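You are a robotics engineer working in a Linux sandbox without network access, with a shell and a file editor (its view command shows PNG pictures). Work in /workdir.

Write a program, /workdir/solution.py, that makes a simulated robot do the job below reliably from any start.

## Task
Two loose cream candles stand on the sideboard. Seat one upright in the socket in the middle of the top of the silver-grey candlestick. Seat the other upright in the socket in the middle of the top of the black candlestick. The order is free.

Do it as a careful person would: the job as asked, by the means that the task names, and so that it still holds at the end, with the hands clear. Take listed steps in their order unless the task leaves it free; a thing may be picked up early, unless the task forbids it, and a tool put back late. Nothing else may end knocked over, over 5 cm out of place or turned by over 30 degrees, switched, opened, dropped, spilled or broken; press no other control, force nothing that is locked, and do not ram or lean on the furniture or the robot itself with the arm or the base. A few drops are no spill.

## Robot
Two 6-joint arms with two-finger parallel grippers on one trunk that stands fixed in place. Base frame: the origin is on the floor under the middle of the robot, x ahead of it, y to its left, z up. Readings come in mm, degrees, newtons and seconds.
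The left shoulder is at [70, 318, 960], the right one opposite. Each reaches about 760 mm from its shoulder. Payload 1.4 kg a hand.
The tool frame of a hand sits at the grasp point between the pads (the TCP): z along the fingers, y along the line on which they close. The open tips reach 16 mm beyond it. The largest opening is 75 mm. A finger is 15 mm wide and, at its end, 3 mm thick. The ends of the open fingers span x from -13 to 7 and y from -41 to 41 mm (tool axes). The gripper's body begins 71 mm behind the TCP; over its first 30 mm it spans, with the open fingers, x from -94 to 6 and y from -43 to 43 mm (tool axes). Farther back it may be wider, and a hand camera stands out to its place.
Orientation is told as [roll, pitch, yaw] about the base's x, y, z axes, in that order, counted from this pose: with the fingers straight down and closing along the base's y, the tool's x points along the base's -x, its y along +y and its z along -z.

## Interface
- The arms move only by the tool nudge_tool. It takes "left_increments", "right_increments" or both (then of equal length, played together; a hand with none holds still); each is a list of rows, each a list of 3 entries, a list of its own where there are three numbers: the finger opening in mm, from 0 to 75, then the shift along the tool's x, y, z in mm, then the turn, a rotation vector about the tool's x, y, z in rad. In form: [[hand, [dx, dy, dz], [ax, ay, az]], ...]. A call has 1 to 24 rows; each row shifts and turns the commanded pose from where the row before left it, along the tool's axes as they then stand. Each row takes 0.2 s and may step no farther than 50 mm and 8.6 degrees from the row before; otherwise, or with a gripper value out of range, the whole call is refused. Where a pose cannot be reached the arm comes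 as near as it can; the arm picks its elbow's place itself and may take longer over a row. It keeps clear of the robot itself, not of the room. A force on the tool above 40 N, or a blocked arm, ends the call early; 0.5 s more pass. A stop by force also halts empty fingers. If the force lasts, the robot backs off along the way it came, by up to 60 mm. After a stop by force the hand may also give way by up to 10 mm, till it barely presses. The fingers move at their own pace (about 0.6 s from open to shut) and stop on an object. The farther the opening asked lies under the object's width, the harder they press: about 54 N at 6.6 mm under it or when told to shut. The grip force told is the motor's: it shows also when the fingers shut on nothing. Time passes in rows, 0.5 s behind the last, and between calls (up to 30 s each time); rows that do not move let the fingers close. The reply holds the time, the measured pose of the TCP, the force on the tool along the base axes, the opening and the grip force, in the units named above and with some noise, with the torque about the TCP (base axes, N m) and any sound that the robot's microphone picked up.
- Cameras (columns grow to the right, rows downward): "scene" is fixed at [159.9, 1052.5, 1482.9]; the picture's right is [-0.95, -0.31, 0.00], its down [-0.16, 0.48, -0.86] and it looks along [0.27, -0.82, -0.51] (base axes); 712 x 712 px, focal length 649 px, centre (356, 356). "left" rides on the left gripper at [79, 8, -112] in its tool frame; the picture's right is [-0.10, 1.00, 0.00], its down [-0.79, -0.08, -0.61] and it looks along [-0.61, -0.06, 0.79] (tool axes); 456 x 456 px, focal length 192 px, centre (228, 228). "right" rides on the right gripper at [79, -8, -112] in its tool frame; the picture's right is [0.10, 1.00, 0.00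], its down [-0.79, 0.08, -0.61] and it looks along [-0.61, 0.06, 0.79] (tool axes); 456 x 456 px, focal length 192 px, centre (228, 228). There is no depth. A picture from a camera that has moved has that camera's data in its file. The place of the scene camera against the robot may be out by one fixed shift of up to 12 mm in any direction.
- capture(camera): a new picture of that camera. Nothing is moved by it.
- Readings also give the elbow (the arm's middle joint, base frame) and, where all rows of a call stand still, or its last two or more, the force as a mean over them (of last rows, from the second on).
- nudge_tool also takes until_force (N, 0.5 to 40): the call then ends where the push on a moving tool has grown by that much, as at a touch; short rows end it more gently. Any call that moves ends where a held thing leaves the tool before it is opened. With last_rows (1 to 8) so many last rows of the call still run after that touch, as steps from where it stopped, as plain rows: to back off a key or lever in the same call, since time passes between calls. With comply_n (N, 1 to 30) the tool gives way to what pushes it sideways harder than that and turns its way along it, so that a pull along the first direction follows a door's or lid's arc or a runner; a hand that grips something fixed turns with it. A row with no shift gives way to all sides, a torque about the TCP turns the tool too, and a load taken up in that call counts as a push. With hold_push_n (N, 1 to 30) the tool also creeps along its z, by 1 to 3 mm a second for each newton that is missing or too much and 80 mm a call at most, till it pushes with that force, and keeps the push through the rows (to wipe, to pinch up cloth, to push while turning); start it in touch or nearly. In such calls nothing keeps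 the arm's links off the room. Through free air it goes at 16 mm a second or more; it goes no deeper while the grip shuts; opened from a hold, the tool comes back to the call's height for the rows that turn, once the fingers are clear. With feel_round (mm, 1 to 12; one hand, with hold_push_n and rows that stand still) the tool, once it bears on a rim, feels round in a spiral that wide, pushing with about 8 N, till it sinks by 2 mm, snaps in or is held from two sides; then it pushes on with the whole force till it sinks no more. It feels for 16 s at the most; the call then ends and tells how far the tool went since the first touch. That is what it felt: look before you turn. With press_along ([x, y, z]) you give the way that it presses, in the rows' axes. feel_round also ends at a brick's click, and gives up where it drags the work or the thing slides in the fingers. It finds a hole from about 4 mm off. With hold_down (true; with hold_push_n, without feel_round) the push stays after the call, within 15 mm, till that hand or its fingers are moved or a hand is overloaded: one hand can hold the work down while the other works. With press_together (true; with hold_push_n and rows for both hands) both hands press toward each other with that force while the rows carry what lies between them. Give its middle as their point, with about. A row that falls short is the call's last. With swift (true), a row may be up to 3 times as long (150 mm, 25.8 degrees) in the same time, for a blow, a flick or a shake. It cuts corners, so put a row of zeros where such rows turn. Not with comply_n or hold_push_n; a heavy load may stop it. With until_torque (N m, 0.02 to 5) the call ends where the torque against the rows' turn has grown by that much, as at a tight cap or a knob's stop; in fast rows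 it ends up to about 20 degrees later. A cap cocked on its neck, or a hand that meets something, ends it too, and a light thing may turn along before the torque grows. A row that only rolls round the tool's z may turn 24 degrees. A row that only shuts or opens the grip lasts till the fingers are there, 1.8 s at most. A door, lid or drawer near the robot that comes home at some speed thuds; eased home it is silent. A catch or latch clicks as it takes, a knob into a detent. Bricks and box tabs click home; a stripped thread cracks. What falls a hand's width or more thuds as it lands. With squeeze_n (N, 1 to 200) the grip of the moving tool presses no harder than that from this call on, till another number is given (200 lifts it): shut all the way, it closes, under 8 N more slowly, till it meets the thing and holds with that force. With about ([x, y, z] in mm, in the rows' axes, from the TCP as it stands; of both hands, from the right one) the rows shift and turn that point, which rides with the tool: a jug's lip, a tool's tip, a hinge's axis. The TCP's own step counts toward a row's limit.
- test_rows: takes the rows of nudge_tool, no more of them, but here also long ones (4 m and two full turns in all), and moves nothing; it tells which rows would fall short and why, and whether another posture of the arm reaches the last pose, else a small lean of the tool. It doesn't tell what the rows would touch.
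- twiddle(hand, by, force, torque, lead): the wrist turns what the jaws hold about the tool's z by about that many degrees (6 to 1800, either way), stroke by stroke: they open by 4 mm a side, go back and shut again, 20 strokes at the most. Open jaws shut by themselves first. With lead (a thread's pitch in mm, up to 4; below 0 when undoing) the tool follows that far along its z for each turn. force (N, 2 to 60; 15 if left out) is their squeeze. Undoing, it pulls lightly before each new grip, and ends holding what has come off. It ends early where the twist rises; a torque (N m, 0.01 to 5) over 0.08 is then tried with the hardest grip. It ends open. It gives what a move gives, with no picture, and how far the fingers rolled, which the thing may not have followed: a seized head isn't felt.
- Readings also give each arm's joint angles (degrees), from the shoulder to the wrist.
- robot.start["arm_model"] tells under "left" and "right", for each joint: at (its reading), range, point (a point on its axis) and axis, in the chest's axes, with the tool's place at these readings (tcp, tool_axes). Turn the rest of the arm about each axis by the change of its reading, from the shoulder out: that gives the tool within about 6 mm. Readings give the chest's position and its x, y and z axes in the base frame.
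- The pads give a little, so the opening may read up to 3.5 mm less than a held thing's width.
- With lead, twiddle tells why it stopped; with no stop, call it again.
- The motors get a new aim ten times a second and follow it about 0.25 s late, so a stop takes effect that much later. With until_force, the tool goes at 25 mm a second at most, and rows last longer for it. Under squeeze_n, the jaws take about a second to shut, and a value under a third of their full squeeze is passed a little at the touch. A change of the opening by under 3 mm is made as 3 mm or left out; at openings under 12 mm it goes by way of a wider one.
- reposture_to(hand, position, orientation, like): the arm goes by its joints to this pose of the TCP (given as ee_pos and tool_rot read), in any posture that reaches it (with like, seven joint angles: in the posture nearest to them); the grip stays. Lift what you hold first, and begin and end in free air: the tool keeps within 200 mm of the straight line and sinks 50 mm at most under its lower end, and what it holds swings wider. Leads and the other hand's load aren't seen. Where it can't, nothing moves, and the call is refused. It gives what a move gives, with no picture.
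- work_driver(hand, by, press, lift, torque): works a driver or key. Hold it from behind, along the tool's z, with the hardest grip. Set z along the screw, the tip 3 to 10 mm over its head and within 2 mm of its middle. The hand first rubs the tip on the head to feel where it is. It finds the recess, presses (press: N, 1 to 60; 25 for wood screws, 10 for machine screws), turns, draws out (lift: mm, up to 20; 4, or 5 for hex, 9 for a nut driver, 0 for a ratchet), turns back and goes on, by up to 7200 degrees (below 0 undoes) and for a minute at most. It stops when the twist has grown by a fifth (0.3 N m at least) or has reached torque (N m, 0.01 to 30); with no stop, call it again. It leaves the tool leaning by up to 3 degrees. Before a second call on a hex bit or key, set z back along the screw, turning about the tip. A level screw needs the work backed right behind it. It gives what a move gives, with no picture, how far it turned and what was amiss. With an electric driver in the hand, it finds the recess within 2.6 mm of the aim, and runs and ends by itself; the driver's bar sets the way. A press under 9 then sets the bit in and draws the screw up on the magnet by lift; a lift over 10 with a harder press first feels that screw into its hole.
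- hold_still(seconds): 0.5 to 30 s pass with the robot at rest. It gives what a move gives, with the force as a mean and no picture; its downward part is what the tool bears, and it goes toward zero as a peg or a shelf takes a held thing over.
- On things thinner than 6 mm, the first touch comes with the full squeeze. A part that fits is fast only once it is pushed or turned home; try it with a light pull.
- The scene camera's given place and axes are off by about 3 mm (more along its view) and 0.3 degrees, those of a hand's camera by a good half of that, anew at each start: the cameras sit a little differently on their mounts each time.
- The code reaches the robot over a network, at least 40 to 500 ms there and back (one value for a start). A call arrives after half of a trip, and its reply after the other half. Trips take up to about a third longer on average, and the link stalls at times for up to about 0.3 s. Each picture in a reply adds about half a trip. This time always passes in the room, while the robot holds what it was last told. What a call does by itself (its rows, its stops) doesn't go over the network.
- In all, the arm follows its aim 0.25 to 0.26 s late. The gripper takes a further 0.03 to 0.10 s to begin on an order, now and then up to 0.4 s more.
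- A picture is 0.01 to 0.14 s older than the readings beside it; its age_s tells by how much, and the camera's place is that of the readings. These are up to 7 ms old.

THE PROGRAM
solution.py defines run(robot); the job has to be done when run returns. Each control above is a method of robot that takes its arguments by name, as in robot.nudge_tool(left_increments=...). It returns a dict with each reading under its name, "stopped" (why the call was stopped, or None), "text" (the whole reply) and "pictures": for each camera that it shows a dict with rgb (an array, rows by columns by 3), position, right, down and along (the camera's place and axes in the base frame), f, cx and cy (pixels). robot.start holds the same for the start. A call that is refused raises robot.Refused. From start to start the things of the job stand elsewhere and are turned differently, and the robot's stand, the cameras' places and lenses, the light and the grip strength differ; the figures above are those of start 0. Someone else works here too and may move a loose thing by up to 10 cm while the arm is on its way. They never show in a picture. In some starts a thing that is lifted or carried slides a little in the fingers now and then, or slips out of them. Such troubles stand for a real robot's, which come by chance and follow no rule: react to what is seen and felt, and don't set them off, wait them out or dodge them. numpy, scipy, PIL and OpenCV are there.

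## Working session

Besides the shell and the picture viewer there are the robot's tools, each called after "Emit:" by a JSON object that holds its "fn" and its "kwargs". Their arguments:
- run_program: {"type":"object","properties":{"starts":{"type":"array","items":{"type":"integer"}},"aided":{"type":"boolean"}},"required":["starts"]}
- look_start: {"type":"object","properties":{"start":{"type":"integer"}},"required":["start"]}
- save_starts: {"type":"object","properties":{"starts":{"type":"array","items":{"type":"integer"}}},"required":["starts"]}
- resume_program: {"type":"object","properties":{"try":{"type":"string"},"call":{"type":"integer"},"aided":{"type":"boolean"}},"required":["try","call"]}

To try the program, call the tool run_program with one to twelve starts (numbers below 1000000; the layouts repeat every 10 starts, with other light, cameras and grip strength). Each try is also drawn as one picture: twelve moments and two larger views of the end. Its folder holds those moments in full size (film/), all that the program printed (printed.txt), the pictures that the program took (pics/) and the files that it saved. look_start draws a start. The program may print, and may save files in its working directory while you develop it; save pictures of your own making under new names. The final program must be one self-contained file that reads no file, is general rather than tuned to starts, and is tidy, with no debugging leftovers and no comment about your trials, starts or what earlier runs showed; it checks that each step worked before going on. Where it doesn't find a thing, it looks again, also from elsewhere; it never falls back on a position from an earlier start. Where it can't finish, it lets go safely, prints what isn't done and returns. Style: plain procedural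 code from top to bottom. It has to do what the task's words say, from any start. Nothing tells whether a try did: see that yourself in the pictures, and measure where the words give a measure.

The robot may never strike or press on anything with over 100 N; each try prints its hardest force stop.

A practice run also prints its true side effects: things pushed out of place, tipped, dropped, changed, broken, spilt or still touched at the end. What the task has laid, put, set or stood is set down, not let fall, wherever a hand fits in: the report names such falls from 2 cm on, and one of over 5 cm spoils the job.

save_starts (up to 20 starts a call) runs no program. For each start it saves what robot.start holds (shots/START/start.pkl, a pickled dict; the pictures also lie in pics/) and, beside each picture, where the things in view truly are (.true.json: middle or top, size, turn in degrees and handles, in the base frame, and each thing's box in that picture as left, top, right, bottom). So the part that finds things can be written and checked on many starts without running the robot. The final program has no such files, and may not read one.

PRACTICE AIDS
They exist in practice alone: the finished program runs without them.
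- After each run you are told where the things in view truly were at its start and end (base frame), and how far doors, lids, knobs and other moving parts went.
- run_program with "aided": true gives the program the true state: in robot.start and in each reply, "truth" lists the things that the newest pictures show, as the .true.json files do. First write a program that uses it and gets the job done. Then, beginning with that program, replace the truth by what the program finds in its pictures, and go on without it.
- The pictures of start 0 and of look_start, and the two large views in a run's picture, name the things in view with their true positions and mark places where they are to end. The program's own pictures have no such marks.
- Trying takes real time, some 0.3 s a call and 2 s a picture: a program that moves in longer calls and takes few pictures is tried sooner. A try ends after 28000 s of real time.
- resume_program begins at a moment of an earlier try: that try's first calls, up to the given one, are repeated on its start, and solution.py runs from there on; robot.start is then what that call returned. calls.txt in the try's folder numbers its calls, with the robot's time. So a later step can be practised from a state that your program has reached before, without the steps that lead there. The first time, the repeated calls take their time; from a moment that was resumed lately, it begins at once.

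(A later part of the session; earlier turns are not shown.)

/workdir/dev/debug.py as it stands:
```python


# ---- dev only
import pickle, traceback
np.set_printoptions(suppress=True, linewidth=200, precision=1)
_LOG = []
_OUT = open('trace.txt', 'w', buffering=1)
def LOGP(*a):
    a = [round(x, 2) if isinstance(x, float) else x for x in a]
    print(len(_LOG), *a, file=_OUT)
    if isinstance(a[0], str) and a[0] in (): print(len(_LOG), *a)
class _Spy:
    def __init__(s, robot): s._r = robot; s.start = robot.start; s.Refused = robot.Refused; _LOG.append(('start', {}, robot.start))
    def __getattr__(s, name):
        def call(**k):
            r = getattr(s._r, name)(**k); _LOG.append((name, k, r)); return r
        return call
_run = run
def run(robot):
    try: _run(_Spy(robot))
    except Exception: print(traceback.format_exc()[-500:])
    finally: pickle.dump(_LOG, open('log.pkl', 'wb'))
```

```bash
cd /workdir && ls && wc -l src/* solution.py && cat dev/mk2.sh && cat src/p1*
```

```text
bak
dev
pics
runs
shots
solution.py
src
start0
   124 src/p1_base.py
   232 src/p2_vision.py
   274 src/p3_world.py
   172 src/p4_plan.py
   208 src/p5_move.py
   251 src/p6_job.py
  1278 solution.py
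  2539 total
cd /workdir; cat src/p*.py dev/debug.py "$@" > solution.py; python3 -c "import ast;ast.parse(open('solution.py').read())"
"""Seat two loose candles upright in the silver-grey and the black candlestick.

The hand cameras find the things by fitting their outlines, and the same fits
tell how far each joint truly is from its reading.  A candle is taken from the
side, brought over a socket, hooked into it with a slight lean, straightened
and lowered.  Lengths are in mm, angles in degrees unless they are vectors.
"""
import itertools
from types import SimpleNamespace

import cv2
import numpy as np
from scipy.spatial.transform import Rotation

UP = np.array([0.0, 0.0, 1.0])
HANDS = ("left", "right")
SIDE = {"left": 1, "right": -1}
JOINTS = [0, 1, 3, 4, 5, 6]
FINGERS_DOWN = np.diag([-1.0, 1.0, -1.0])

TOP_Z = 880.0
CANDLE_RADIUS = 10.0
CANDLE_LENGTH = 75.0
SOCKET_DEPTH = 16.0
HEIGHT = {"candle": CANDLE_LENGTH, "silver": 136.0, "black": 186.0}


def candlestick_profile(height):
    """Radius and height of the corners of a candlestick, from the foot to the bore."""
    floor = height - SOCKET_DEPTH
    return np.array([(34.8, 0), (24.8, 12.6), (7.05, 20.1), (12.55, floor / 2), (6.25, floor - 20.4),
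                     (17.8, floor), (13.4, floor + 0.001), (13.4, height), (10.4, height + 0.001)])


PROFILE = {"candle": np.array([(CANDLE_RADIUS, 0), (CANDLE_RADIUS, CANDLE_LENGTH)]),
           "silver": candlestick_profile(HEIGHT["silver"]),
           "black": candlestick_profile(HEIGHT["black"])}
NAME = {"candle": "candle", "silver": "silver-grey candlestick", "black": "black candlestick"}
BRIGHTER_THAN_TOP = {"candle": 1, "silver": 0, "black": -1}


# ---------------------------------------------------------------- geometry

def unit(v):
    return v / (np.linalg.norm(v, axis=-1, keepdims=True) + 1e-12)


def turn(vector):
    """Rotation matrices of rotation vectors."""
    return Rotation.from_rotvec(vector).as_matrix()


def turn_vector(matrix):
    return Rotation.from_matrix(matrix).as_rotvec()


def angle_between(a, b):
    return np.degrees(np.arccos(np.clip(a @ b, -1, 1)))


def cross_matrix(v):
    return np.array([[0, -v[2], v[1]], [v[2], 0, -v[0]], [-v[1], v[0], 0]])


def orientation(roll_pitch_yaw):
    return Rotation.from_euler("xyz", roll_pitch_yaw, degrees=True).as_matrix() @ FINGERS_DOWN


def hand_axes(pitch, yaw):
    """Tool axes with the fingers raised by pitch from straight down, towards the heading yaw."""
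    return orientation([0, -pitch, yaw])


def heading(yaw):
    return np.array([np.cos(np.radians(yaw)), np.sin(np.radians(yaw)), 0.0])


# ---------------------------------------------------------------- arm model

def read_arm_model(start, hand):
    model = start["arm_model"][hand]
    chest = np.array(start["chest position"], float)
    point = np.array(model["point"], float)[JOINTS] + chest
    u, _, v = np.linalg.svd(np.array(model["tool_axes"], float).T)
    return SimpleNamespace(at=np.radians(model["at"])[JOINTS], limits=np.radians(model["range"])[JOINTS],
                           point=point, axis=unit(np.array(model["axis"], float)[JOINTS]),
                           tcp=np.array(model["tcp"], float) + chest, axes=u @ v,
                           span=np.linalg.norm(np.diff(point[1:4], axis=0), axis=1).sum())


def forward(arm, joints):
    """TCP, tool axes, joint points and joint axes for one or many sets of joint angles."""
    change = np.atleast_2d(joints) - arm.at
    rot, shift = np.tile(np.eye(3), (len(change), 1, 1)), np.zeros((len(change), 3))
    points, axes = [], []
    for j in range(6):
        points.append(rot @ arm.point[j] + shift)
        axes.append(rot @ arm.axis[j])
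        rot = rot @ turn(change[:, j, None] * arm.axis[j])
        shift = points[j] - rot @ arm.point[j]
    result = rot @ arm.tcp + shift, rot @ arm.axes, np.stack(points, 1), np.stack(axes, 1)
    return result if np.ndim(joints) == 2 else tuple(part[0] for part in result)


def inverse(arm, positions, rotations):
    """Elbow-up joint angles for many poses, and by how much each pose is missed."""
    joints = np.tile(np.radians([0.0, 10, 90, 45, 90, 0]), (len(positions), 1))
    offset = positions - arm.point[0]
    joints[:, 0] = np.arctan2(offset[:, 1], offset[:, 0]) * arm.axis[0, 2]
    low, high = arm.limits[:, 0] + 0.03, arm.limits[:, 1] - 0.03
    low[2] = np.radians(18)
    for rounds_left in range(25, -1, -1):
        tcp, rot, points, axes = forward(arm, joints)
        error = np.c_[positions - tcp, 200 * turn_vector(rotations @ rot.transpose(0, 2, 1))]
        if np.abs(error).max() < 0.005 or not rounds_left:
            break
        slope = np.concatenate([np.cross(axes, tcp[:, None] - points), 200 * axes], 2)
        pull = (slope @ error[..., None])[..., 0]
        slope[((joints <= low) & (pull < 0)) | ((joints >= high) & (pull > 0))] = 0
        step = np.linalg.solve(slope @ slope.transpose(0, 2, 1) + 9 * np.eye(6), slope @ error[..., None])[..., 0]
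        joints = np.clip(joints + step / np.maximum(1, np.abs(step).max(1, keepdims=True) / 0.4), low, high)
    return joints, np.linalg.norm(error, axis=1)
```

```bash
cd /workdir && cat src/p2*
```

```text
# ---------------------------------------------------------------- outlines in pictures

def outline(profile, distance, height, step, creases):
    """Visible edge points and tangents of a turned shape whose eye is at [distance, 0, height]."""
    eye = np.array([distance, 0, height])
    rise = np.diff(profile, axis=0)
    normals = unit(np.vstack([[0, -1], np.c_[rise[:, 1], -rise[:, 0]], [0, 1]]))
    parts = []

    def add(corner, azimuth, along, outward):
        c, s = np.cos(azimuth), np.sin(azimuth)
        spin = lambda rh: np.c_[rh[..., 0] * c, rh[..., 0] * s, rh[..., 1] + 0 * c]
        parts.append((spin(corner), np.c_[-s, c, 0 * c] if along is None else spin(along), spin(outward)))

    def facing(normal, corner, azimuth):
        return normal[0] * (distance * np.cos(azimuth) - corner[0]) + normal[1] * (height - corner[1]) > 0

    for i, corner in enumerate(profile):
        count = max(8, int(2 * np.pi * corner[0] / step))
        azimuth = (np.arange(count) + 0.5) / count * 2 * np.pi
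        below, above = facing(normals[i], corner, azimuth), facing(normals[i + 1], corner, azimuth)
        sharp = normals[i] @ normals[i + 1] < 0.3 or i == 8
        convex = normals[i, 0] * normals[i + 1, 1] - normals[i, 1] * normals[i + 1, 0] >= 0
        seen = ((below ^ above) | (below & above & creases & sharp)) & convex
        add(corner, azimuth[seen], None, normals[i] + normals[i + 1])
        if i + 1 < len(profile) and rise[i, 1] > 1:
            normal = normals[i + 1]
            cosine = (corner[0] - normal[1] / normal[0] * (height - corner[1])) / distance
            count = max(2, int(np.linalg.norm(rise[i]) / step))
            line = corner + (np.arange(count)[:, None] + 0.5) / count * rise[i]
            for sign in (1, -1) if abs(cosine) < 1 else ():
                add(line, np.full(count, sign * np.arccos(cosine)), rise[i], normal)
    points, tangents, outward = (np.vstack(part) for part in zip(*parts))
    ray = unit(eye - points)
    probe = points[:, None] + ray[:, None] * np.arange(1.5, 60, 1.5)[:, None]
    solid = np.interp(probe[..., 2], profile[:, 1], profile[:, 0], left=0, right=0)
    seen = (np.hypot(probe[..., 0], probe[..., 1]) > solid - 0.3).all(1)
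    tangents = unit(tangents) * np.sign((np.cross(tangents, ray) * outward).sum(1, keepdims=True))
    return points[seen], tangents[seen]


def thing_axes(foot, axis):
    """Axes of turned things given in the camera's frame: x towards the camera, z along the thing."""
    towards = unit((foot * axis).sum(-1, keepdims=True) * axis - foot)
    axis = axis + 0 * towards
    return np.stack([towards, np.cross(axis, towards), axis], -2)


def pixels(view, points):
    return view.f * points[..., :2] / np.maximum(points[..., 2:], 5) + view.centre


def placed_outline(view, kind, foot, axis, spacing, creases=False):
    """Outline points in the camera's frame, their pixels and their outward normals in the picture."""
    axes = thing_axes(foot, axis)
    eye = axes @ -foot
    scale = np.linalg.norm(foot + axis * HEIGHT[kind] / 2) / view.f
    points, tangents = outline(PROFILE[kind], eye[0], eye[2], spacing * scale, creases and scale < 1.3)
    points = foot + points @ axes
    return points, pixels(view, points), unit(np.cross(points, tangents @ axes)[:, :2])


def lookup(image, spots, outside):
    """Values of an image at the nearest pixels."""
    column, row = np.rint(spots[..., 0]).astype(int), np.rint(spots[..., 1]).astype(int)
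    inside = (column >= 2) & (row >= 2) & (column < image.shape[1] - 2) & (row < image.shape[0] - 2)
    values = image[row * inside, column * inside]
    values[~inside] = outside
    return values


def paint_hull(mask, view, points, grow):
    points = points[points[:, 2] > 5]
    if len(points) > 2:
        hull = cv2.convexHull(np.rint(np.clip(pixels(view, points), -2000, 2000)).astype(np.int32))
        cv2.fillConvexPoly(mask, hull, 1)
        cv2.polylines(mask, [hull], True, 1, 2 * grow + 1)


def paint_thing(mask, view, kind, foot, axis, grow=2):
    circle = np.array([heading(a) for a in range(0, 360, 20)])
    axes = thing_axes(foot, axis)
    rings = [foot + (circle * radius + UP * height) @ axes for radius, height in PROFILE[kind]]
    for lower, upper in zip(rings, rings[1:]):
        paint_hull(mask, view, np.vstack([lower, upper]), grow)


def make_view(picture, hand, joints, tool, opening):
    """A hand camera's picture with its slopes and with the mask of the hand that is in it."""
    u, _, v = np.linalg.svd(np.array([picture["right"], picture["down"], picture["along"]], float).T)
    rgb = np.asarray(picture["rgb"], np.float32)
    grey = rgb.mean(2)
    soft = np.log(cv2.GaussianBlur(grey, (0, 0), 0.9) + 12)
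    view = SimpleNamespace(hand=hand, joints=joints, place=np.array(picture["position"], float), axes=u @ v,
                           f=picture["f"], centre=np.array([picture["cx"], picture["cy"]]) - 0.5,
                           rgb=cv2.GaussianBlur(rgb, (0, 0), 0.5), grey=grey,
                           slope=np.dstack(np.gradient(soft)[::-1]), mask=np.zeros(grey.shape, np.uint8))
    view.grain = max(0.5, 1.5 * np.median(np.abs(grey - cv2.blur(grey, (3, 3)))))
    half = opening / 2
    finger = np.array([(7, half + 1, 16), (-7, half + 1, 16), (7, half + 3, 16), (7, half + 1, -66),
                       (7, half + 27, -62), (-88, half + 27, -70), (-88, half + 5, -70)])
    body = np.array(list(itertools.product((-94, 8), (-45, 45), (-66, -105))), float)
    for part in finger, finger * [1, -1, 1], body:
        paint_hull(view.mask, view, (tool[0] + part @ tool[1].T - view.place) @ view.axes, 2)
    return view


def outline_scores(view, mask, kind, feet, axis, polarity):
    """How well the picture's edges follow the outline at each of many feet, 1 at best."""
    middle = np.median(feet, axis=0)
    eye = thing_axes(middle, axis) @ -middle
    points, tangents = outline(PROFILE[kind], max(eye[0], 60), eye[2], HEIGHT[kind] / 22, False)
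    axes = thing_axes(feet, axis).astype(np.float32)
    points = feet[:, None].astype(np.float32) + points.astype(np.float32) @ axes
    normals = unit(np.cross(points, tangents.astype(np.float32) @ axes)[..., :2])
    field = np.dstack([view.slope * (mask == 0)[..., None], mask == 0]).astype(np.float32)
    found = lookup(field, pixels(view, points), 0)
    across = found[..., 0] * normals[..., 0] + found[..., 1] * normals[..., 1]
    along = np.abs(found[..., 0] * normals[..., 1] - found[..., 1] * normals[..., 0])
    across = -polarity * across if polarity else np.abs(across)
    score = (across - along) / (np.hypot(across, along) + (0.04 if polarity else 0.015))
    return score.sum(1) / np.maximum(found[..., 2].sum(1), 0.7 * score.shape[1])


def nearest_edges(view, spots, normals, reach, polarity):
    """Distance along each normal to the edge next to it, and that edge's contrast."""
    steps = np.arange(-reach - 1, reach + 1.01, 0.25)
    sideways = normals[:, ::-1] * [1, -1]
    lines = 0
    for shift in (-1, 0, 1):
        grid = ((spots + shift * sideways)[:, None] + normals[:, None] * steps[:, None]).astype(np.float32)
        lines = lines + cv2.remap(view.rgb, grid[..., 0], grid[..., 1], cv2.INTER_CUBIC) / 3
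    change = lines[:, 4:] - lines[:, :-4]
    contrast = np.maximum(0, -polarity * change.mean(2)) if polarity else np.sqrt((change ** 2).mean(2))
    before, here, after, steps = contrast[:, :-2], contrast[:, 1:-1], contrast[:, 2:], steps[3:-3]
    merit = np.sqrt(here) * ((here >= before) & (here > after)) * np.exp(-0.5 * (steps / reach) ** 2)
    best = np.arange(len(spots)), merit.argmax(1)
    bend = np.minimum(before[best] - 2 * here[best] + after[best], -1e-6)
    return steps[best[1]] + np.clip(0.125 * (before[best] - after[best]) / bend, -0.25, 0.25), here[best] * (merit[best] > 0)


def fit_outline(view, mask, kind, foot, axis, prior, reaches, polarity=0):
    """Fit a thing's foot and axis, in the camera's frame, to the edges near its outline.

    prior is the information on a shift and a turn from the given pose.  The result has the
    share of the outline in sight, the share of that which lies on edges, and the rows and
    residuals that say what this picture alone tells about the pose.
    """
    total = np.zeros(7)
    weights = np.zeros((7, 7))
    weights[:6, :6], weights[6, 6] = prior, 1 / 0.15 ** 2
    for reach in reaches:
        points, spots, normals = placed_outline(view, kind, foot, axis, 2.0, reach < 2.5)
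        free = (lookup(mask, spots, 1) == 0) & (points[:, 2] > 20)
        if free.sum() < 12:
            return None
        points, spots, normals = points[free], spots[free], normals[free]
        offset, contrast = nearest_edges(view, spots, normals, reach, polarity if reach > 2.5 else 0)
        pull = np.c_[normals, -(normals * points[:, :2]).sum(1) / points[:, 2]] * view.f / points[:, 2:]
        slope = np.c_[pull, np.cross(points - foot, pull), np.ones(len(pull))]
        trust = np.clip(contrast / (1.5 + view.grain) - 0.5, 0, 3) / 3 / 0.35 ** 2
        step, total[6] = np.zeros(7), 0
        for spread in np.array([1.0, 0.6, 0.4, 0.3]) * max(reach, 1.6):
            weight = trust / (1 + ((offset - slope @ step) / spread) ** 2) ** 2
            normal_matrix = slope.T @ (slope * weight[:, None])
            step = np.linalg.solve(normal_matrix + weights, slope.T @ (weight * offset) - weights @ total)
        total += step
        foot, axis = foot + step[:3], turn(step[3:6]) @ axis
    left = offset - slope[:, :6] @ step[:6]
    root = np.sqrt(weight)
    table = np.vstack([np.c_[slope[:, 6], slope[:, :6], left] * root[:, None], np.eye(8)[0] / 0.15])
    rows = np.linalg.qr(table, mode="r")[1:7, 1:]
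    return SimpleNamespace(kind=kind, foot=foot, axis=axis, rows=rows[:, :6], residual=rows[:, 6], sight=free.mean(),
                           middle=points.mean(0), support=np.mean((np.abs(left - step[6]) < 0.8) & (trust > 0.5)))


def try_other_distances(view, mask, fit, prior):
    """A fit may have caught only one end of its thing: try it nearer and farther, and keep the better one."""
    half = fit.axis * HEIGHT[fit.kind] / 2
    middle = fit.foot + half
    upward = unit(np.cross(middle, thing_axes(fit.foot, fit.axis)[1])) * np.linalg.norm(half)
    grid = np.mgrid[-0.18:0.181:0.012, -0.18:0.181:0.012].reshape(2, -1).T
    feet = (middle + grid[:, :1] * upward) * (1 + grid[:, 1:]) - half
    scores = outline_scores(view, mask, fit.kind, feet, fit.axis, 0)
    other = fit_outline(view, mask, fit.kind, feet[scores.argmax()], fit.axis, prior, (2, 1.5, 1.5))
    return other if other is not None and other.support > fit.support + 0.02 else fit


def pose_prior(shift, tilt):
    return np.diag([shift ** -2] * 3 + [np.radians(tilt) ** -2] * 3)


def fit_candle(view, mask, foot, axis, pivot, hinge, slide, across, swing):
    """Fit a candle that may have slid along its axis, shifted across it and swung about a hinge through a pivot."""
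    modes = [np.r_[axis * slide, 0, 0, 0], np.radians(swing) * np.r_[np.cross(hinge, foot - pivot), hinge],
             np.radians(across) * np.r_[0, 0, 0, np.cross(hinge, axis)]]
    prior = np.linalg.inv(sum(np.outer(mode, mode) for mode in modes) + np.linalg.inv(pose_prior(across, 0.1)))
    best = fit_outline(view, mask, "candle", foot, axis, prior, (4, 3, 2, 1.5, 1.5))
    shifts = slide * np.linspace(-3, 3, 61)[:, None]
    for aside, swung in (0, 0), (1.5, 0), (-1.5, 0), (0, 2), (0, -2):
        if best is None or best.support > 0.9:
            break
        spin = turn(swung * np.radians(swing) * hinge)
        feet = pivot + spin @ (foot - pivot) + aside * across * hinge + shifts * (spin @ axis)
        start = feet[outline_scores(view, mask, "candle", feet, spin @ axis, 0).argmax()]
        fit = fit_outline(view, mask, "candle", start, spin @ axis, prior, (4, 3, 2, 1.5, 1.5))
        if fit is not None and fit.support > best.support + 0.1:
            best = fit
    return best


def colour_at(view, mask, foot, axis, heights, sideways=0.0):
    """Median colour at some heights of a thing, on its axis or beside it; None where it is hidden."""
    side = thing_axes(foot, axis)[1] * sideways
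    spots = pixels(view, np.array([foot + axis * h + side * s for h in heights for s in (1, -1)]))
    spots = spots[lookup(mask, spots, 1) == 0]
    return np.median(lookup(view.rgb, spots, 0), axis=0) + 2 if len(spots) else None


def has_colour(view, mask, fit):
    """Whether a fitted outline holds the colour of its kind, judged against the top beside it."""
    heights = {"candle": (8, 16, 24, 32, 40), "silver": (2, 5, 8), "black": (40, 60, 80, 100, 120)}[fit.kind]
    inner = colour_at(view, mask, fit.foot, fit.axis, heights, 14 if fit.kind == "silver" else 2)
    outer = colour_at(view, mask, fit.foot, fit.axis, (-12, -6, 0), 48 if fit.kind == "silver" else 24 + 24 * (fit.kind == "black"))
    if inner is None or outer is None:
        return False
    ratio = inner / outer
    if fit.kind == "black":
        return ratio.mean() < 0.75
    return ratio.mean() > (1.4 if fit.kind == "candle" else 1.1) and ratio[2] > 0.6 * ratio[0]
```

```bash
cd /workdir && cat src/p6*
```

```text
# ---------------------------------------------------------------- the job

# Steps (ahead of the socket's middle, above its rim, lean) that hook the foot in, straighten and lower the candle.
HOOK = [(6, 6, 15), (5, 3, 15), (4, 1, 15), (1.5, 0, 15), (-1.5, -1, 15), (-4, -2, 15), (-4, -4, 13.5),
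        (-3.5, -5.5, 11.5), (-3, -7, 9), (-2, -9, 6), (-1, -11.5, 3), (0, -14, 0), (0, -17, 0)]
# How far to the left each try at a socket aims, and whether the candle's lean in the hand is measured afresh for it.
SOCKET_TRIES = [(0, False), (0, False), (0, False), (0, True), (1, False), (-1, False), (0, True), (0, False)]
ATTEMPTS = 10


def camera_mount(world, view):
    """Place and axes of a view's camera in the tool's frame."""
    place, camera, _ = true_camera(world, view)
    position, rot = true_pose(world, view.hand)
    return (place - position) @ rot, rot.T @ camera


def fit_held(world, view, mask, slide, across, swing):
    """Fit the held candle from how it was gripped and how far it has slid; it swings about the pads' closing line."""
    held = world.held
    foot, axis = held.gripped
    return fit_candle(view, mask, foot + axis * held.slid, axis, -held.mount[0] @ held.mount[1], held.mount[1][1],
                      slide, across, swing)


def follow_held(world, view, mask, loosely=False):
    """Keep up with a candle that slides or swings in the fingers."""
    held = world.held
    held.mount = camera_mount(world, view)
    slid, swung = fit_held(world, view, mask, 7.0, 0.1, 0.2), fit_held(world, view, mask, 7.0, 0.3, 6.0)
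    if slid is None or swung is None:
        return
    fit = swung if loosely or swung.support > slid.support + 0.2 else slid
    LOGP('held', 'swung' if fit is swung else 'slid', np.array([((f.foot - held.foot) @ held.axis, angle_between(f.axis, held.axis), 100 * f.support) for f in (slid, swung)]).ravel())
    if fit.support > 0.5:
        held.foot, held.axis = fit.foot, fit.axis
        held.slid = (fit.foot - held.gripped[0]) @ held.gripped[1]


def stop_short(world, hand, thing, yaw):
    """Go to a pose well above and before a thing, and see whether all is still in place."""
    top = foot_of(world, thing) + UP * HEIGHT[thing.kind]
    poses = [(top + UP * rise - heading(yaw + swerve) * back, hand_axes(50, yaw + swerve))
             for swerve, rise, back in itertools.product((0, -25, 25), (80, 130), (75, 130))]
    costs = costs_at(world, hand, poses, loaded_balls(world, hand)) + 0.3 * np.arange(len(poses))
    if costs.min() < 1e4:
        travel(world, hand, poses[costs.argmin()])
        view = look(world, hand)
        if thing.in_place is False:
            raise Setback("the %s is not where it was" % NAME[thing.kind])
        if holds(world, hand):
            follow_held(world, view, view.hand_mask)


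def take_candle(world, job):
    hand, candle = job.hand, job.candle
    stop_short(world, hand, candle, job.take_yaw)
    travel(world, hand, taking_poses(job.grip, foot_of(world, candle), job.take_yaw)[0])
    look(world, hand, candle)
    for attempt in range(4):
        move(world, hand, [holding_pose(job.grip, foot_of(world, candle), job.take_yaw)], 12.0)
        look(world, hand, candle)
        position, rot = true_pose(world, hand)
        error = holding_pose(job.grip, foot_of(world, candle), job.take_yaw)[0] - position
        LOGP('grasp err', error @ hand_axes(90, job.take_yaw))
        if abs(error @ rot[:, 1]) < 1.2 and np.linalg.norm(error) < 3.5:
            break
    set_opening(world, hand, 0, 7, squeeze_n=50)
    if not 15 < world.reply[hand + "_width"] < 23:
        raise Setback("the fingers did not close on the candle")
    view = take_view(world, hand)
    foot, axis, _ = expected_pose(world, view, candle)
    world.things = [thing for thing in world.things if thing is not candle]
    world.held = held = SimpleNamespace(hand=hand, mount=camera_mount(world, view), foot=foot, axis=axis,
                                        gripped=(foot, axis), slid=0.0, origin=foot_of(world, candle))
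    for lift, freedom in (0, (0.1, 2.0, 0.5)), (20, (2.0, 0.15, 1.0)):
        if lift:
            shift(world, hand, lift, step=8.0)
            view = take_view(world, hand)
        fit = fit_held(world, view, view.hand_mask, *freedom)
        if fit is None or fit.support < 0.5:
            raise Setback("the candle is not seen between the fingers")
        LOGP('lifted', lift, *grip_of(world), fit.foot - held.foot, np.degrees(fit.axis - held.axis), fit.support)
        held.gripped = held.foot, held.axis = fit.foot, fit.axis


def let_go(world):
    hand, world.held = world.held.hand, None
    set_opening(world, hand, APPROACH_OPENING)
    shift(world, hand, 20, 45, 12.0)


def put_down(world):
    """Stand the held candle on the sideboard, at a free spot near to where it was taken."""
    hand, grip = world.held.hand, grip_of(world)
    options = []
    for x, y in itertools.product((0, 50, 100), (0, -60, 60, -120, 120)):
        spot = world.held.origin + [x, y, 0]
        cost, yaw = best_yaw(world, hand, grip, spot, taking_poses, ())
        cost += costs_at(world, hand, [holding_pose(grip, spot, yaw)], loaded_balls(world, hand))[0]
        options.append((cost + np.hypot(x, y) / 50, spot, yaw))
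    _, spot, yaw = min(options, key=lambda option: option[0])
    travel(world, hand, holding_pose(grip, spot + UP * 25, yaw))
    view = take_view(world, hand)
    study(world, view)
    follow_held(world, view, view.hand_mask, True)
    spot[2] = world.state[TOP]
    for height in 10, 3, -2, -5:
        position, rot = holding_pose(grip_of(world), spot + UP * height, yaw)
        drive(world, hand, position[None], rot[None], height > 5)
    let_go(world)


def look_at_socket(world, job, loosely=False):
    """Take a picture that tells anew where the candlestick is and how the candle sits in the hand."""
    view = take_view(world, job.hand)
    let_joints_wander(world, view, 0.1)
    seen = recognise(world, view, job.stick, view.mask)
    mask = view.hand_mask.copy()
    paint_thing(mask, view, job.stick.kind, *expected_pose(world, view, job.stick)[:2])
    follow_held(world, view, mask, loosely)
    LOGP('look', seen, *over_socket(world, job))
    return seen


def over_socket(world, job):
    """The held candle's foot from the middle of the rim (ahead, left, up), and its lean (back, right)."""
    position, rot = true_pose(world, job.hand)
    foot, axis = grip_of(world)
    local = turn(np.radians(job.seat_yaw) * UP)
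    return (position + rot @ foot - rim_of(world, job.stick)) @ local, -np.degrees(np.arcsin(rot @ axis @ local))[:2]


def steer(world, job, aside, ahead, height, lean):
    """Bring the held candle's foot to a place over or in the socket; tell how much too high it stays."""
    foot = rim_of(world, job.stick) + turn(np.radians(job.seat_yaw) * UP) @ [ahead, aside, height]
    position, rot = holding_pose(grip_of(world), foot, job.seat_yaw, lean)
    drive(world, job.hand, position[None], rot[None], height > 2)
    LOGP('   ', np.array([ahead, height, lean]), (np.concatenate(over_socket(world, job)) - [ahead, 0, height, lean, 0])[:4])
    return over_socket(world, job)[0][2] - height


def try_socket(world, job, aside, loosely):
    """One try at bringing the candle into the socket; tell how deep it is in."""
    steer(world, job, aside, 8, 23, HOOK_LEAN)
    seen = []
    for ahead, height in (8, 16), (7, 10):
        steer(world, job, aside, ahead, height, HOOK_LEAN)
        seen.append(look_at_socket(world, job, loosely))
        if False in seen or seen == [None, None]:
            raise Setback("the %s is not where it was" % NAME[job.stick.kind])
    for ahead, height, lean in HOOK:
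        if steer(world, job, aside, ahead, height, lean) > 9 and height < 0:
            break
    view = take_view(world, job.hand)
    mask = view.hand_mask.copy()
    paint_thing(mask, view, job.stick.kind, *expected_pose(world, view, job.stick)[:2])
    follow_held(world, view, mask)
    LOGP('RESULT', job.stick.kind, over_socket(world, job)[0])
    return -over_socket(world, job)[0][2]


def seat_candle(world, job):
    hand, stick = job.hand, job.stick
    stop_short(world, hand, stick, job.seat_yaw)
    if stick.filled > 0:
        raise Setback("the %s holds a candle already" % NAME[stick.kind])
    travel(world, hand, seating_poses(grip_of(world), rim_of(world, stick), job.seat_yaw)[0])
    if not look_at_socket(world, job):
        raise Setback("the %s is not where it was" % NAME[stick.kind])
    for aside, loosely in SOCKET_TRIES:
        depth = try_socket(world, job, aside, loosely)
        if depth > 10:
            break
        shift(world, hand, SOCKET_DEPTH + 6, step=6.0)
    else:
        put_down(world)
        raise Setback("the candle did not go into the %s" % NAME[stick.kind])
    stick.filled = 1
    let_go(world)
    look(world, hand)
    travel(world, hand, lookout(hand))
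    if stick.filled < 1:
        raise Setback("no candle is seen in the %s" % NAME[stick.kind])


def plan_held(world, sticks, kind):
    """A job for the candle that is in a hand already, by preference at the candlestick of this kind."""
    hand = world.held.hand
    for stick in sorted(sticks, key=lambda stick: stick.kind != kind):
        cost, yaw = best_yaw(world, hand, grip_of(world), rim_of(world, stick), seating_poses, [stick])
        if cost < 1e4:
            return SimpleNamespace(hand=hand, stick=stick, seat_yaw=yaw)
    put_down(world)
    raise Setback("no candlestick can be reached with this grip")


def fill_next(world):
    """Seat one more candle."""
    sticks = [stick for stick in candlesticks(world) if stick.filled < 1]
    if not world.held:
        job = plan_next(world, best_known(world, "candle", loose_count(world)), sticks)
        if job is None:
            raise Setback("no loose candle and empty candlestick are found within reach")
        LOGP('JOB', job.hand, job.stick.kind, foot_of(world, job.candle), job.grip[0], job.take_yaw, job.seat_yaw, job.cost)
        world.goal = job.stick.kind
        take_candle(world, job)
    seat_candle(world, plan_held(world, sticks, world.goal))


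def empty_kinds(world):
    return [kind for kind in ("silver", "black") if not any(stick.filled > 0 for stick in best_known(world, kind, 1))]


def run(robot):
    world = new_world(robot)
    for _ in range(ATTEMPTS):
        try:
            for hand in HANDS:
                retreat(world, hand)
            survey(world)
            for _ in empty_kinds(world):
                fill_next(world)
            for hand in HANDS:
                look(world, hand)
            if not empty_kinds(world):
                break
        except (Setback, robot.Refused) as trouble:
            print("Setback:", trouble)
            LOGP('SETBACK', trouble)
    else:
        give_up(world)
    for kind in empty_kinds(world):
        print("Not done: no candle is seated in the %s." % NAME[kind])
    for stick in candlesticks(world):
        if stick.filled > 0 and stick.too_high > 4:
            print("Not done: the candle in the %s stands %.0f mm too high." % (NAME[stick.kind], stick.too_high))


def give_up(world):
    """Stand a held candle down and draw the hands back, as far as that can be done."""
    for _ in range(3):
        try:
            if world.held:
                retreat(world, world.held.hand)
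                put_down(world)
            for hand in HANDS:
                retreat(world, hand)
            return
        except (Setback, world.robot.Refused) as trouble:
            print("Setback:", trouble)
```

```bash
cd /workdir && cat src/p3*
```

```text
# ---------------------------------------------------------------- what is known of arms and things
#
# One Kalman filter holds, for each hand, six joint offsets and the turn and shift of its camera
# on the mount; then the height of the sideboard's top; then x and y of each standing thing.

FIRST = {"left": 0, "right": 12}
TOP = 24


def new_world(robot):
    start = robot.start
    spread = np.r_[np.radians([1.0, 0.8, 0.8, 2.2, 2, 3]), np.radians([0.15] * 3), 1.5, 1.5, 3]
    sag, friction = np.radians([[-0.05, -0.05, -0.22, -0.12, -0.05, 0], [0.15, 0.62, 0.52, 0.5, 0.15, 0.2]])
    lag_cov = np.diag(np.r_[np.radians([0.15] * 6), 0.18 * friction] ** 2)
    world = SimpleNamespace(robot=robot, reply=start, things=[], plants=np.zeros((0, 4)), held=None, last_joints={},
                            state=np.r_[np.zeros(24), TOP_Z], cov=np.diag(np.r_[spread, spread, 3.0] ** 2), started=set())
    world.arm = {hand: read_arm_model(start, hand) for hand in HANDS}
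    world.aim = {hand: read_pose(world, hand) for hand in HANDS}
    world.opening = {hand: start[hand + "_width"] for hand in HANDS}
    world.lag = {hand: SimpleNamespace(state=np.r_[sag, friction], cov=lag_cov.copy()) for hand in HANDS}
    return world


def read_pose(world, hand):
    return np.array(world.reply[hand + "_ee_pos"], float), orientation(world.reply[hand + "_tool_rot"])


def read_joints(world, hand):
    return np.radians(world.reply[hand + "_joint angles"])[JOINTS]


def joint_offsets(world, hand):
    return world.state[FIRST[hand]:FIRST[hand] + 6]


def true_camera(world, view, state=None):
    """True place and axes of a view's camera, and how they shift and turn with the filter's state."""
    state = world.state if state is None else state
    first = FIRST[view.hand]
    offsets, mount_turn, mount_shift = np.split(state[first:first + 12], [6, 9])
    tcp, rot, points, axes = forward(world.arm[view.hand], np.array([view.joints, view.joints + offsets]))
    correction = rot[1] @ rot[0].T
    camera = correction @ view.axes @ turn(mount_turn)
    place = tcp[1] + correction @ (view.place - tcp[0]) + camera @ mount_shift
    slope = np.zeros((6, len(state)))
    slope[:, first:first + 6] = np.c_[np.cross(axes[1], place - points[1]), axes[1]].T
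    slope[3:, first + 6:first + 9] = slope[:3, first + 9:first + 12] = camera
    return place, camera, slope


def foot_of(world, thing, state=None):
    state = world.state if state is None else state
    return state[[thing.index, thing.index + 1, TOP]]


def expected_pose(world, view, thing, state=None):
    """Foot and axis of a standing thing in the camera's frame, and their slope by the state."""
    place, camera, slope = true_camera(world, view, state)
    offset = foot_of(world, thing, state) - place
    shift = cross_matrix(offset) @ slope[3:] - slope[:3]
    shift[[0, 1, 2], [thing.index, thing.index + 1, TOP]] += 1
    return offset @ camera, UP @ camera, np.vstack([camera.T @ shift, -camera.T @ slope[3:]])


def let_joints_wander(world, view, least=0.04):
    """Play and sag change a little with every move of a joint."""
    travel = np.degrees(np.abs(view.joints - world.last_joints.get(view.hand, view.joints)))
    index = FIRST[view.hand] + np.arange(6)
    world.cov[index, index] += np.radians(least) ** 2 + np.radians(0.04) ** 2 * travel / 2
    world.last_joints[view.hand] = view.joints


def add_thing(world, kind, spot):
    thing = SimpleNamespace(kind=kind, index=len(world.state), seen=0, missed=0, in_place=None, doubted=False,
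                            filled=0, too_high=0.0)
    world.state = np.r_[world.state, spot[:2]]
    world.cov = np.pad(world.cov, (0, 2))
    world.cov[-2:, -2:] = 60.0 ** 2 * np.eye(2)
    return thing


def absorb(world, view, thing, fit, limit=30.0, slack=0.0):
    """Let a fit correct the filter, unless it contradicts what is known; slack allows for a shift of thing and joints."""
    cov = world.cov.copy()
    loose = np.r_[thing.index, thing.index + 1, FIRST[view.hand] + np.arange(6)]
    cov[loose, loose] += np.r_[slack, slack, np.radians([0.3 * (slack > 0)] * 6)] ** 2
    blur, about_middle = np.zeros((6, 6)), np.eye(6)
    blur[:3, :3] = 0.001 ** 2 * (fit.middle @ fit.middle) * np.eye(3) + 0.003 ** 2 * np.outer(fit.middle, fit.middle)
    blur[3:, 3:] = np.radians(0.2 + 3 * max(0, 0.7 - fit.sight)) ** 2 * np.eye(3)
    about_middle[:3, 3:] = cross_matrix(fit.middle - fit.foot)
    noise = (np.eye(6) + fit.rows @ about_middle @ blur @ about_middle.T @ fit.rows.T) * (6 if slack else 1)
    state = world.state
    for _ in range(3):
        foot, axis, slope = expected_pose(world, view, thing, state)
        slope = fit.rows @ slope
        surprise = fit.residual - fit.rows @ np.r_[foot - fit.foot, np.cross(fit.axis, axis)] + slope @ (state - world.state)
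        inverse_spread = np.linalg.inv(slope @ cov @ slope.T + noise)
        gain = cov @ slope.T @ inverse_spread
        state = world.state + gain @ surprise
    fit.surprise = surprise @ inverse_spread @ surprise
    if fit.surprise > limit:
        return False
    cov -= gain @ slope @ cov
    world.state, world.cov = state, (cov + cov.T) / 2
    thing.seen += 1
    return True


def hidden_parts(world, view, thing=None):
    """The view's mask, with the known things that stand before this one, or with all of them."""
    mask = view.mask.copy()
    distance = np.linalg.norm(expected_pose(world, view, thing)[0]) if thing else np.inf
    for other in world.things:
        foot, axis, _ = expected_pose(world, view, other)
        if other is not thing and not other.missed and np.linalg.norm(foot) < distance:
            paint_thing(mask, view, other.kind, foot, axis)
            if other.filled > 0:
                paint_thing(mask, view, "candle", foot + axis * (HEIGHT[other.kind] - SOCKET_DEPTH), axis)
    return mask


def fit_expected(world, view, thing, mask):
    """Look for a known thing around the place where it should appear; None if it is out of sight."""
    foot, axis, slope = expected_pose(world, view, thing)
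    points, spots, _ = placed_outline(view, thing.kind, foot, axis, 3.0)
    visible = (lookup(mask, spots, 1) == 0) & (points[:, 2] > 20)
    if visible.mean() < 0.3 and visible.sum() < 35:
        return None
    cov = slope @ world.cov @ slope.T + np.linalg.inv(pose_prior(1.5, 0.4))
    pixel = np.linalg.norm(foot + axis * HEIGHT[thing.kind] / 2) / view.f
    sideways = thing_axes(foot, axis)[1]
    upward = unit(np.cross(foot + axis * HEIGHT[thing.kind] / 2, sideways))
    wide = min(24, 3 + 3 * np.sqrt(max(d @ cov[:3, :3] @ d for d in (sideways, upward))) / pixel)
    shifts = np.array(list(itertools.product(np.arange(-wide, wide + 0.1, 1.0), repeat=2)))
    feet = foot + pixel * shifts @ np.array([sideways, upward])
    scores = outline_scores(view, mask, thing.kind, feet, axis, BRIGHTER_THAN_TOP[thing.kind])
    shifted = feet[np.argmax(scores - 0.1 * (shifts ** 2).sum(1) / wide ** 2)]
    fits = [fit_outline(view, mask, thing.kind, start, axis, np.linalg.inv(cov), (reach, 2, 1.5, 1.5))
            for start, reach in ((foot, 2), (shifted, 3))]
    fit = max(filter(None, fits), key=lambda fit: fit.support + 0.03 * (fit is fits[0]), default=None)
    if fit is not None and fit.sight > 0.5 and fit.support < 0.95:
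        return try_other_distances(view, mask, fit, np.linalg.inv(cov))
    return fit


def recognise(world, view, thing, mask):
    """True if a known thing is seen in its place, False if it isn't there, None if one can't tell."""
    fit = fit_expected(world, view, thing, mask)
    if fit is None:
        return None
    if fit.support > (0.5 if thing.kind == "silver" else 0.6):
        clear = fit.sight > 0.5 or fit.support > 0.8
        if any(absorb(world, view, thing, fit, *leeway) for leeway in [(30, 0), (12, 5), (20, 30)][:3 if clear else 1]):
            thing.missed = 0
            return True
    thing.missed += fit.sight > 0.5
    return False if fit.sight > 0.5 else None


def check_socket(world, view, stick, mask):
    """Count a vote for or against a candle in the socket; from nearby, measure how much too high it stands."""
    foot, axis, _ = expected_pose(world, view, stick)
    paint_thing(mask, view, stick.kind, foot, axis, 1)
    floor = foot + axis * (HEIGHT[stick.kind] - SOCKET_DEPTH)
    fit = fit_candle(view, mask, floor, axis, floor, thing_axes(foot, axis)[1], 4.0, 1.0, 2.0)
    if fit is not None and fit.sight > 0.45 and np.linalg.norm(floor) < 560:
        LOGP('socket', stick.kind, int(stick.filled), fit.support, fit.sight, np.linalg.norm(floor))
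        stick.filled = np.clip(stick.filled + int(fit.support > 0.8) - int(fit.support < 0.6), -1, 3)
        if fit.support > 0.8 and np.linalg.norm(floor) < 280:
            stick.too_high = (fit.foot - floor) @ axis


def spots_on_top(world, view, place, camera):
    """Places on the top, within the arms' reach and in sight, about a pixel or two apart."""
    yaw, distance = np.meshgrid(np.arange(-np.pi / 2, np.pi / 2, 1.6 / view.f), np.exp(np.arange(4.6, 6.7, 0.014)))
    spots = np.c_[place[0] + (distance * np.cos(yaw)).ravel(), place[1] + (distance * np.sin(yaw)).ravel(),
                  np.full(yaw.size, world.state[TOP])]
    reach = np.hypot(spots[:, 0] - world.arm["left"].point[0, 0], np.abs(spots[:, 1]) - world.arm["left"].point[0, 1])
    spots = spots[(reach < 780) & (spots[:, 0] > 260) & (np.abs(spots[:, 1]) < 650)]
    middle = (spots + 35 * UP - place) @ camera
    return spots[(lookup(view.mask, pixels(view, middle), 1) == 0) & (middle[:, 2] > 40)]


def discover(world, view, kind):
    """Find standing things of a kind that aren't known yet, and take them into the filter."""
    place, camera, slope = true_camera(world, view)
    doubt = np.degrees(np.sqrt(np.trace(slope[3:5] @ world.cov @ slope[3:5].T)))
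    mask = hidden_parts(world, view)
    polarity = BRIGHTER_THAN_TOP[kind]
    leans = itertools.product((-4, 0, 4), repeat=2) if doubt > 2 else [(0, 0)]
    guesses = []
    for lean in leans:
        leaning = turn(np.radians([*lean, 0])) @ camera
        spots = spots_on_top(world, view, place, leaning)
        if len(spots) == 0:
            continue
        feet = (spots - place) @ leaning
        scores = outline_scores(view, mask, kind, feet, UP @ leaning, polarity)
        for _ in range(3):
            best = scores.argmax()
            guesses.append((scores[best], feet[best], UP @ leaning))
            scores[np.linalg.norm(spots - spots[best], axis=1) < 25] = -1
    for score, foot, axis in sorted(guesses, key=lambda guess: -guess[0]):
        if score < 0.25:
            break
        prior = pose_prior(20, doubt + 0.5)
        fit = fit_outline(view, mask, kind, foot, axis, prior, (4, 3, 2, 1.5, 1.5), polarity)
        fit = fit and try_other_distances(view, mask, fit, prior)
        if fit is None or fit.sight < 0.6 or fit.support < 0.65 or not has_colour(view, mask, fit):
            continue
        place, camera, _ = true_camera(world, view)
        thing = add_thing(world, kind, place + camera @ fit.foot)
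        if absorb(world, view, thing, fit, 20.0):
            world.things = [other for other in world.things if other.kind != kind or not other.missed
                            or np.linalg.norm(foot_of(world, other) - foot_of(world, thing)) > 20] + [thing]
            paint_thing(mask, view, kind, fit.foot, fit.axis)


def best_known(world, kind, count):
    """The things of a kind that were seen most often, and more than once."""
    things = [thing for thing in world.things if thing.kind == kind and thing.seen > 1]
    return sorted(things, key=lambda thing: (thing.missed, -thing.seen))[:count]


def candlesticks(world):
    return best_known(world, "silver", 1) + best_known(world, "black", 1)


def loose_count(world):
    return max(0, 2 - bool(world.held) - sum(stick.filled > 0 for stick in candlesticks(world)))


def lacking(world):
    """The kinds of which fewer are known than there must be."""
    counts = {"black": 1, "candle": loose_count(world), "silver": 1}
    return [kind for kind, count in counts.items() if sum(not thing.missed for thing in best_known(world, kind, count)) < count]


def study(world, view):
    """Recognise the known things in a view, and see whether the candlesticks hold candles."""
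    let_joints_wander(world, view)
    for thing in sorted(world.things, key=lambda thing: ("black", "candle", "silver").index(thing.kind)):
        mask = hidden_parts(world, view, thing)
        thing.in_place = recognise(world, view, thing, mask)
        if thing.in_place and thing.kind != "candle":
            check_socket(world, view, thing, mask)


def take_stock(world, view):
    """Study a view, forget the things that are gone and look for those that are lacking."""
    study(world, view)
    world.things = [thing for thing in world.things if thing.missed < min(thing.seen, 2)]
    for kind in lacking(world):
        discover(world, view, kind)


def find_plants(world, views):
    """Columns (x, y, radius, top) around the places that are green, or yellow, in the views of both hands."""
    grid = np.mgrid[250:850:12, -750:750:12, 15:400:12].reshape(3, -1).T + UP * world.state[TOP]
    votes = []
    for view in views:
        place, camera, _ = true_camera(world, view)
        points = (grid - place) @ camera
        red, green, blue = view.rgb.transpose(2, 0, 1)
        coloured = np.dstack([green > 1.15 * np.maximum(red, blue) + 2, np.minimum(red, green) > 1.8 * blue + 15])
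        vote = 2 * cv2.dilate(coloured.astype(np.uint8), np.ones((7, 7))).astype(np.int8) - 1
        votes.append(lookup(vote * (view.mask == 0)[..., None], pixels(view, points), 0) * (points[:, 2:] > 30))
    hits, misses = np.array(votes) > 0, np.array(votes) < 0
    left = np.array([view.hand == "left" for view in views])
    solid = grid[(hits[left].any(0) & hits[~left].any(0) & (hits.sum(0) >= 3 + 2 * misses.sum(0))).any(1)]
    cells = np.rint(solid[:, :2] / 30) * 30
    return np.array([(*cell, 20, solid[(cells == cell).all(1), 2].max() + 8) for cell in np.unique(cells, axis=0)]).reshape(-1, 4)
```

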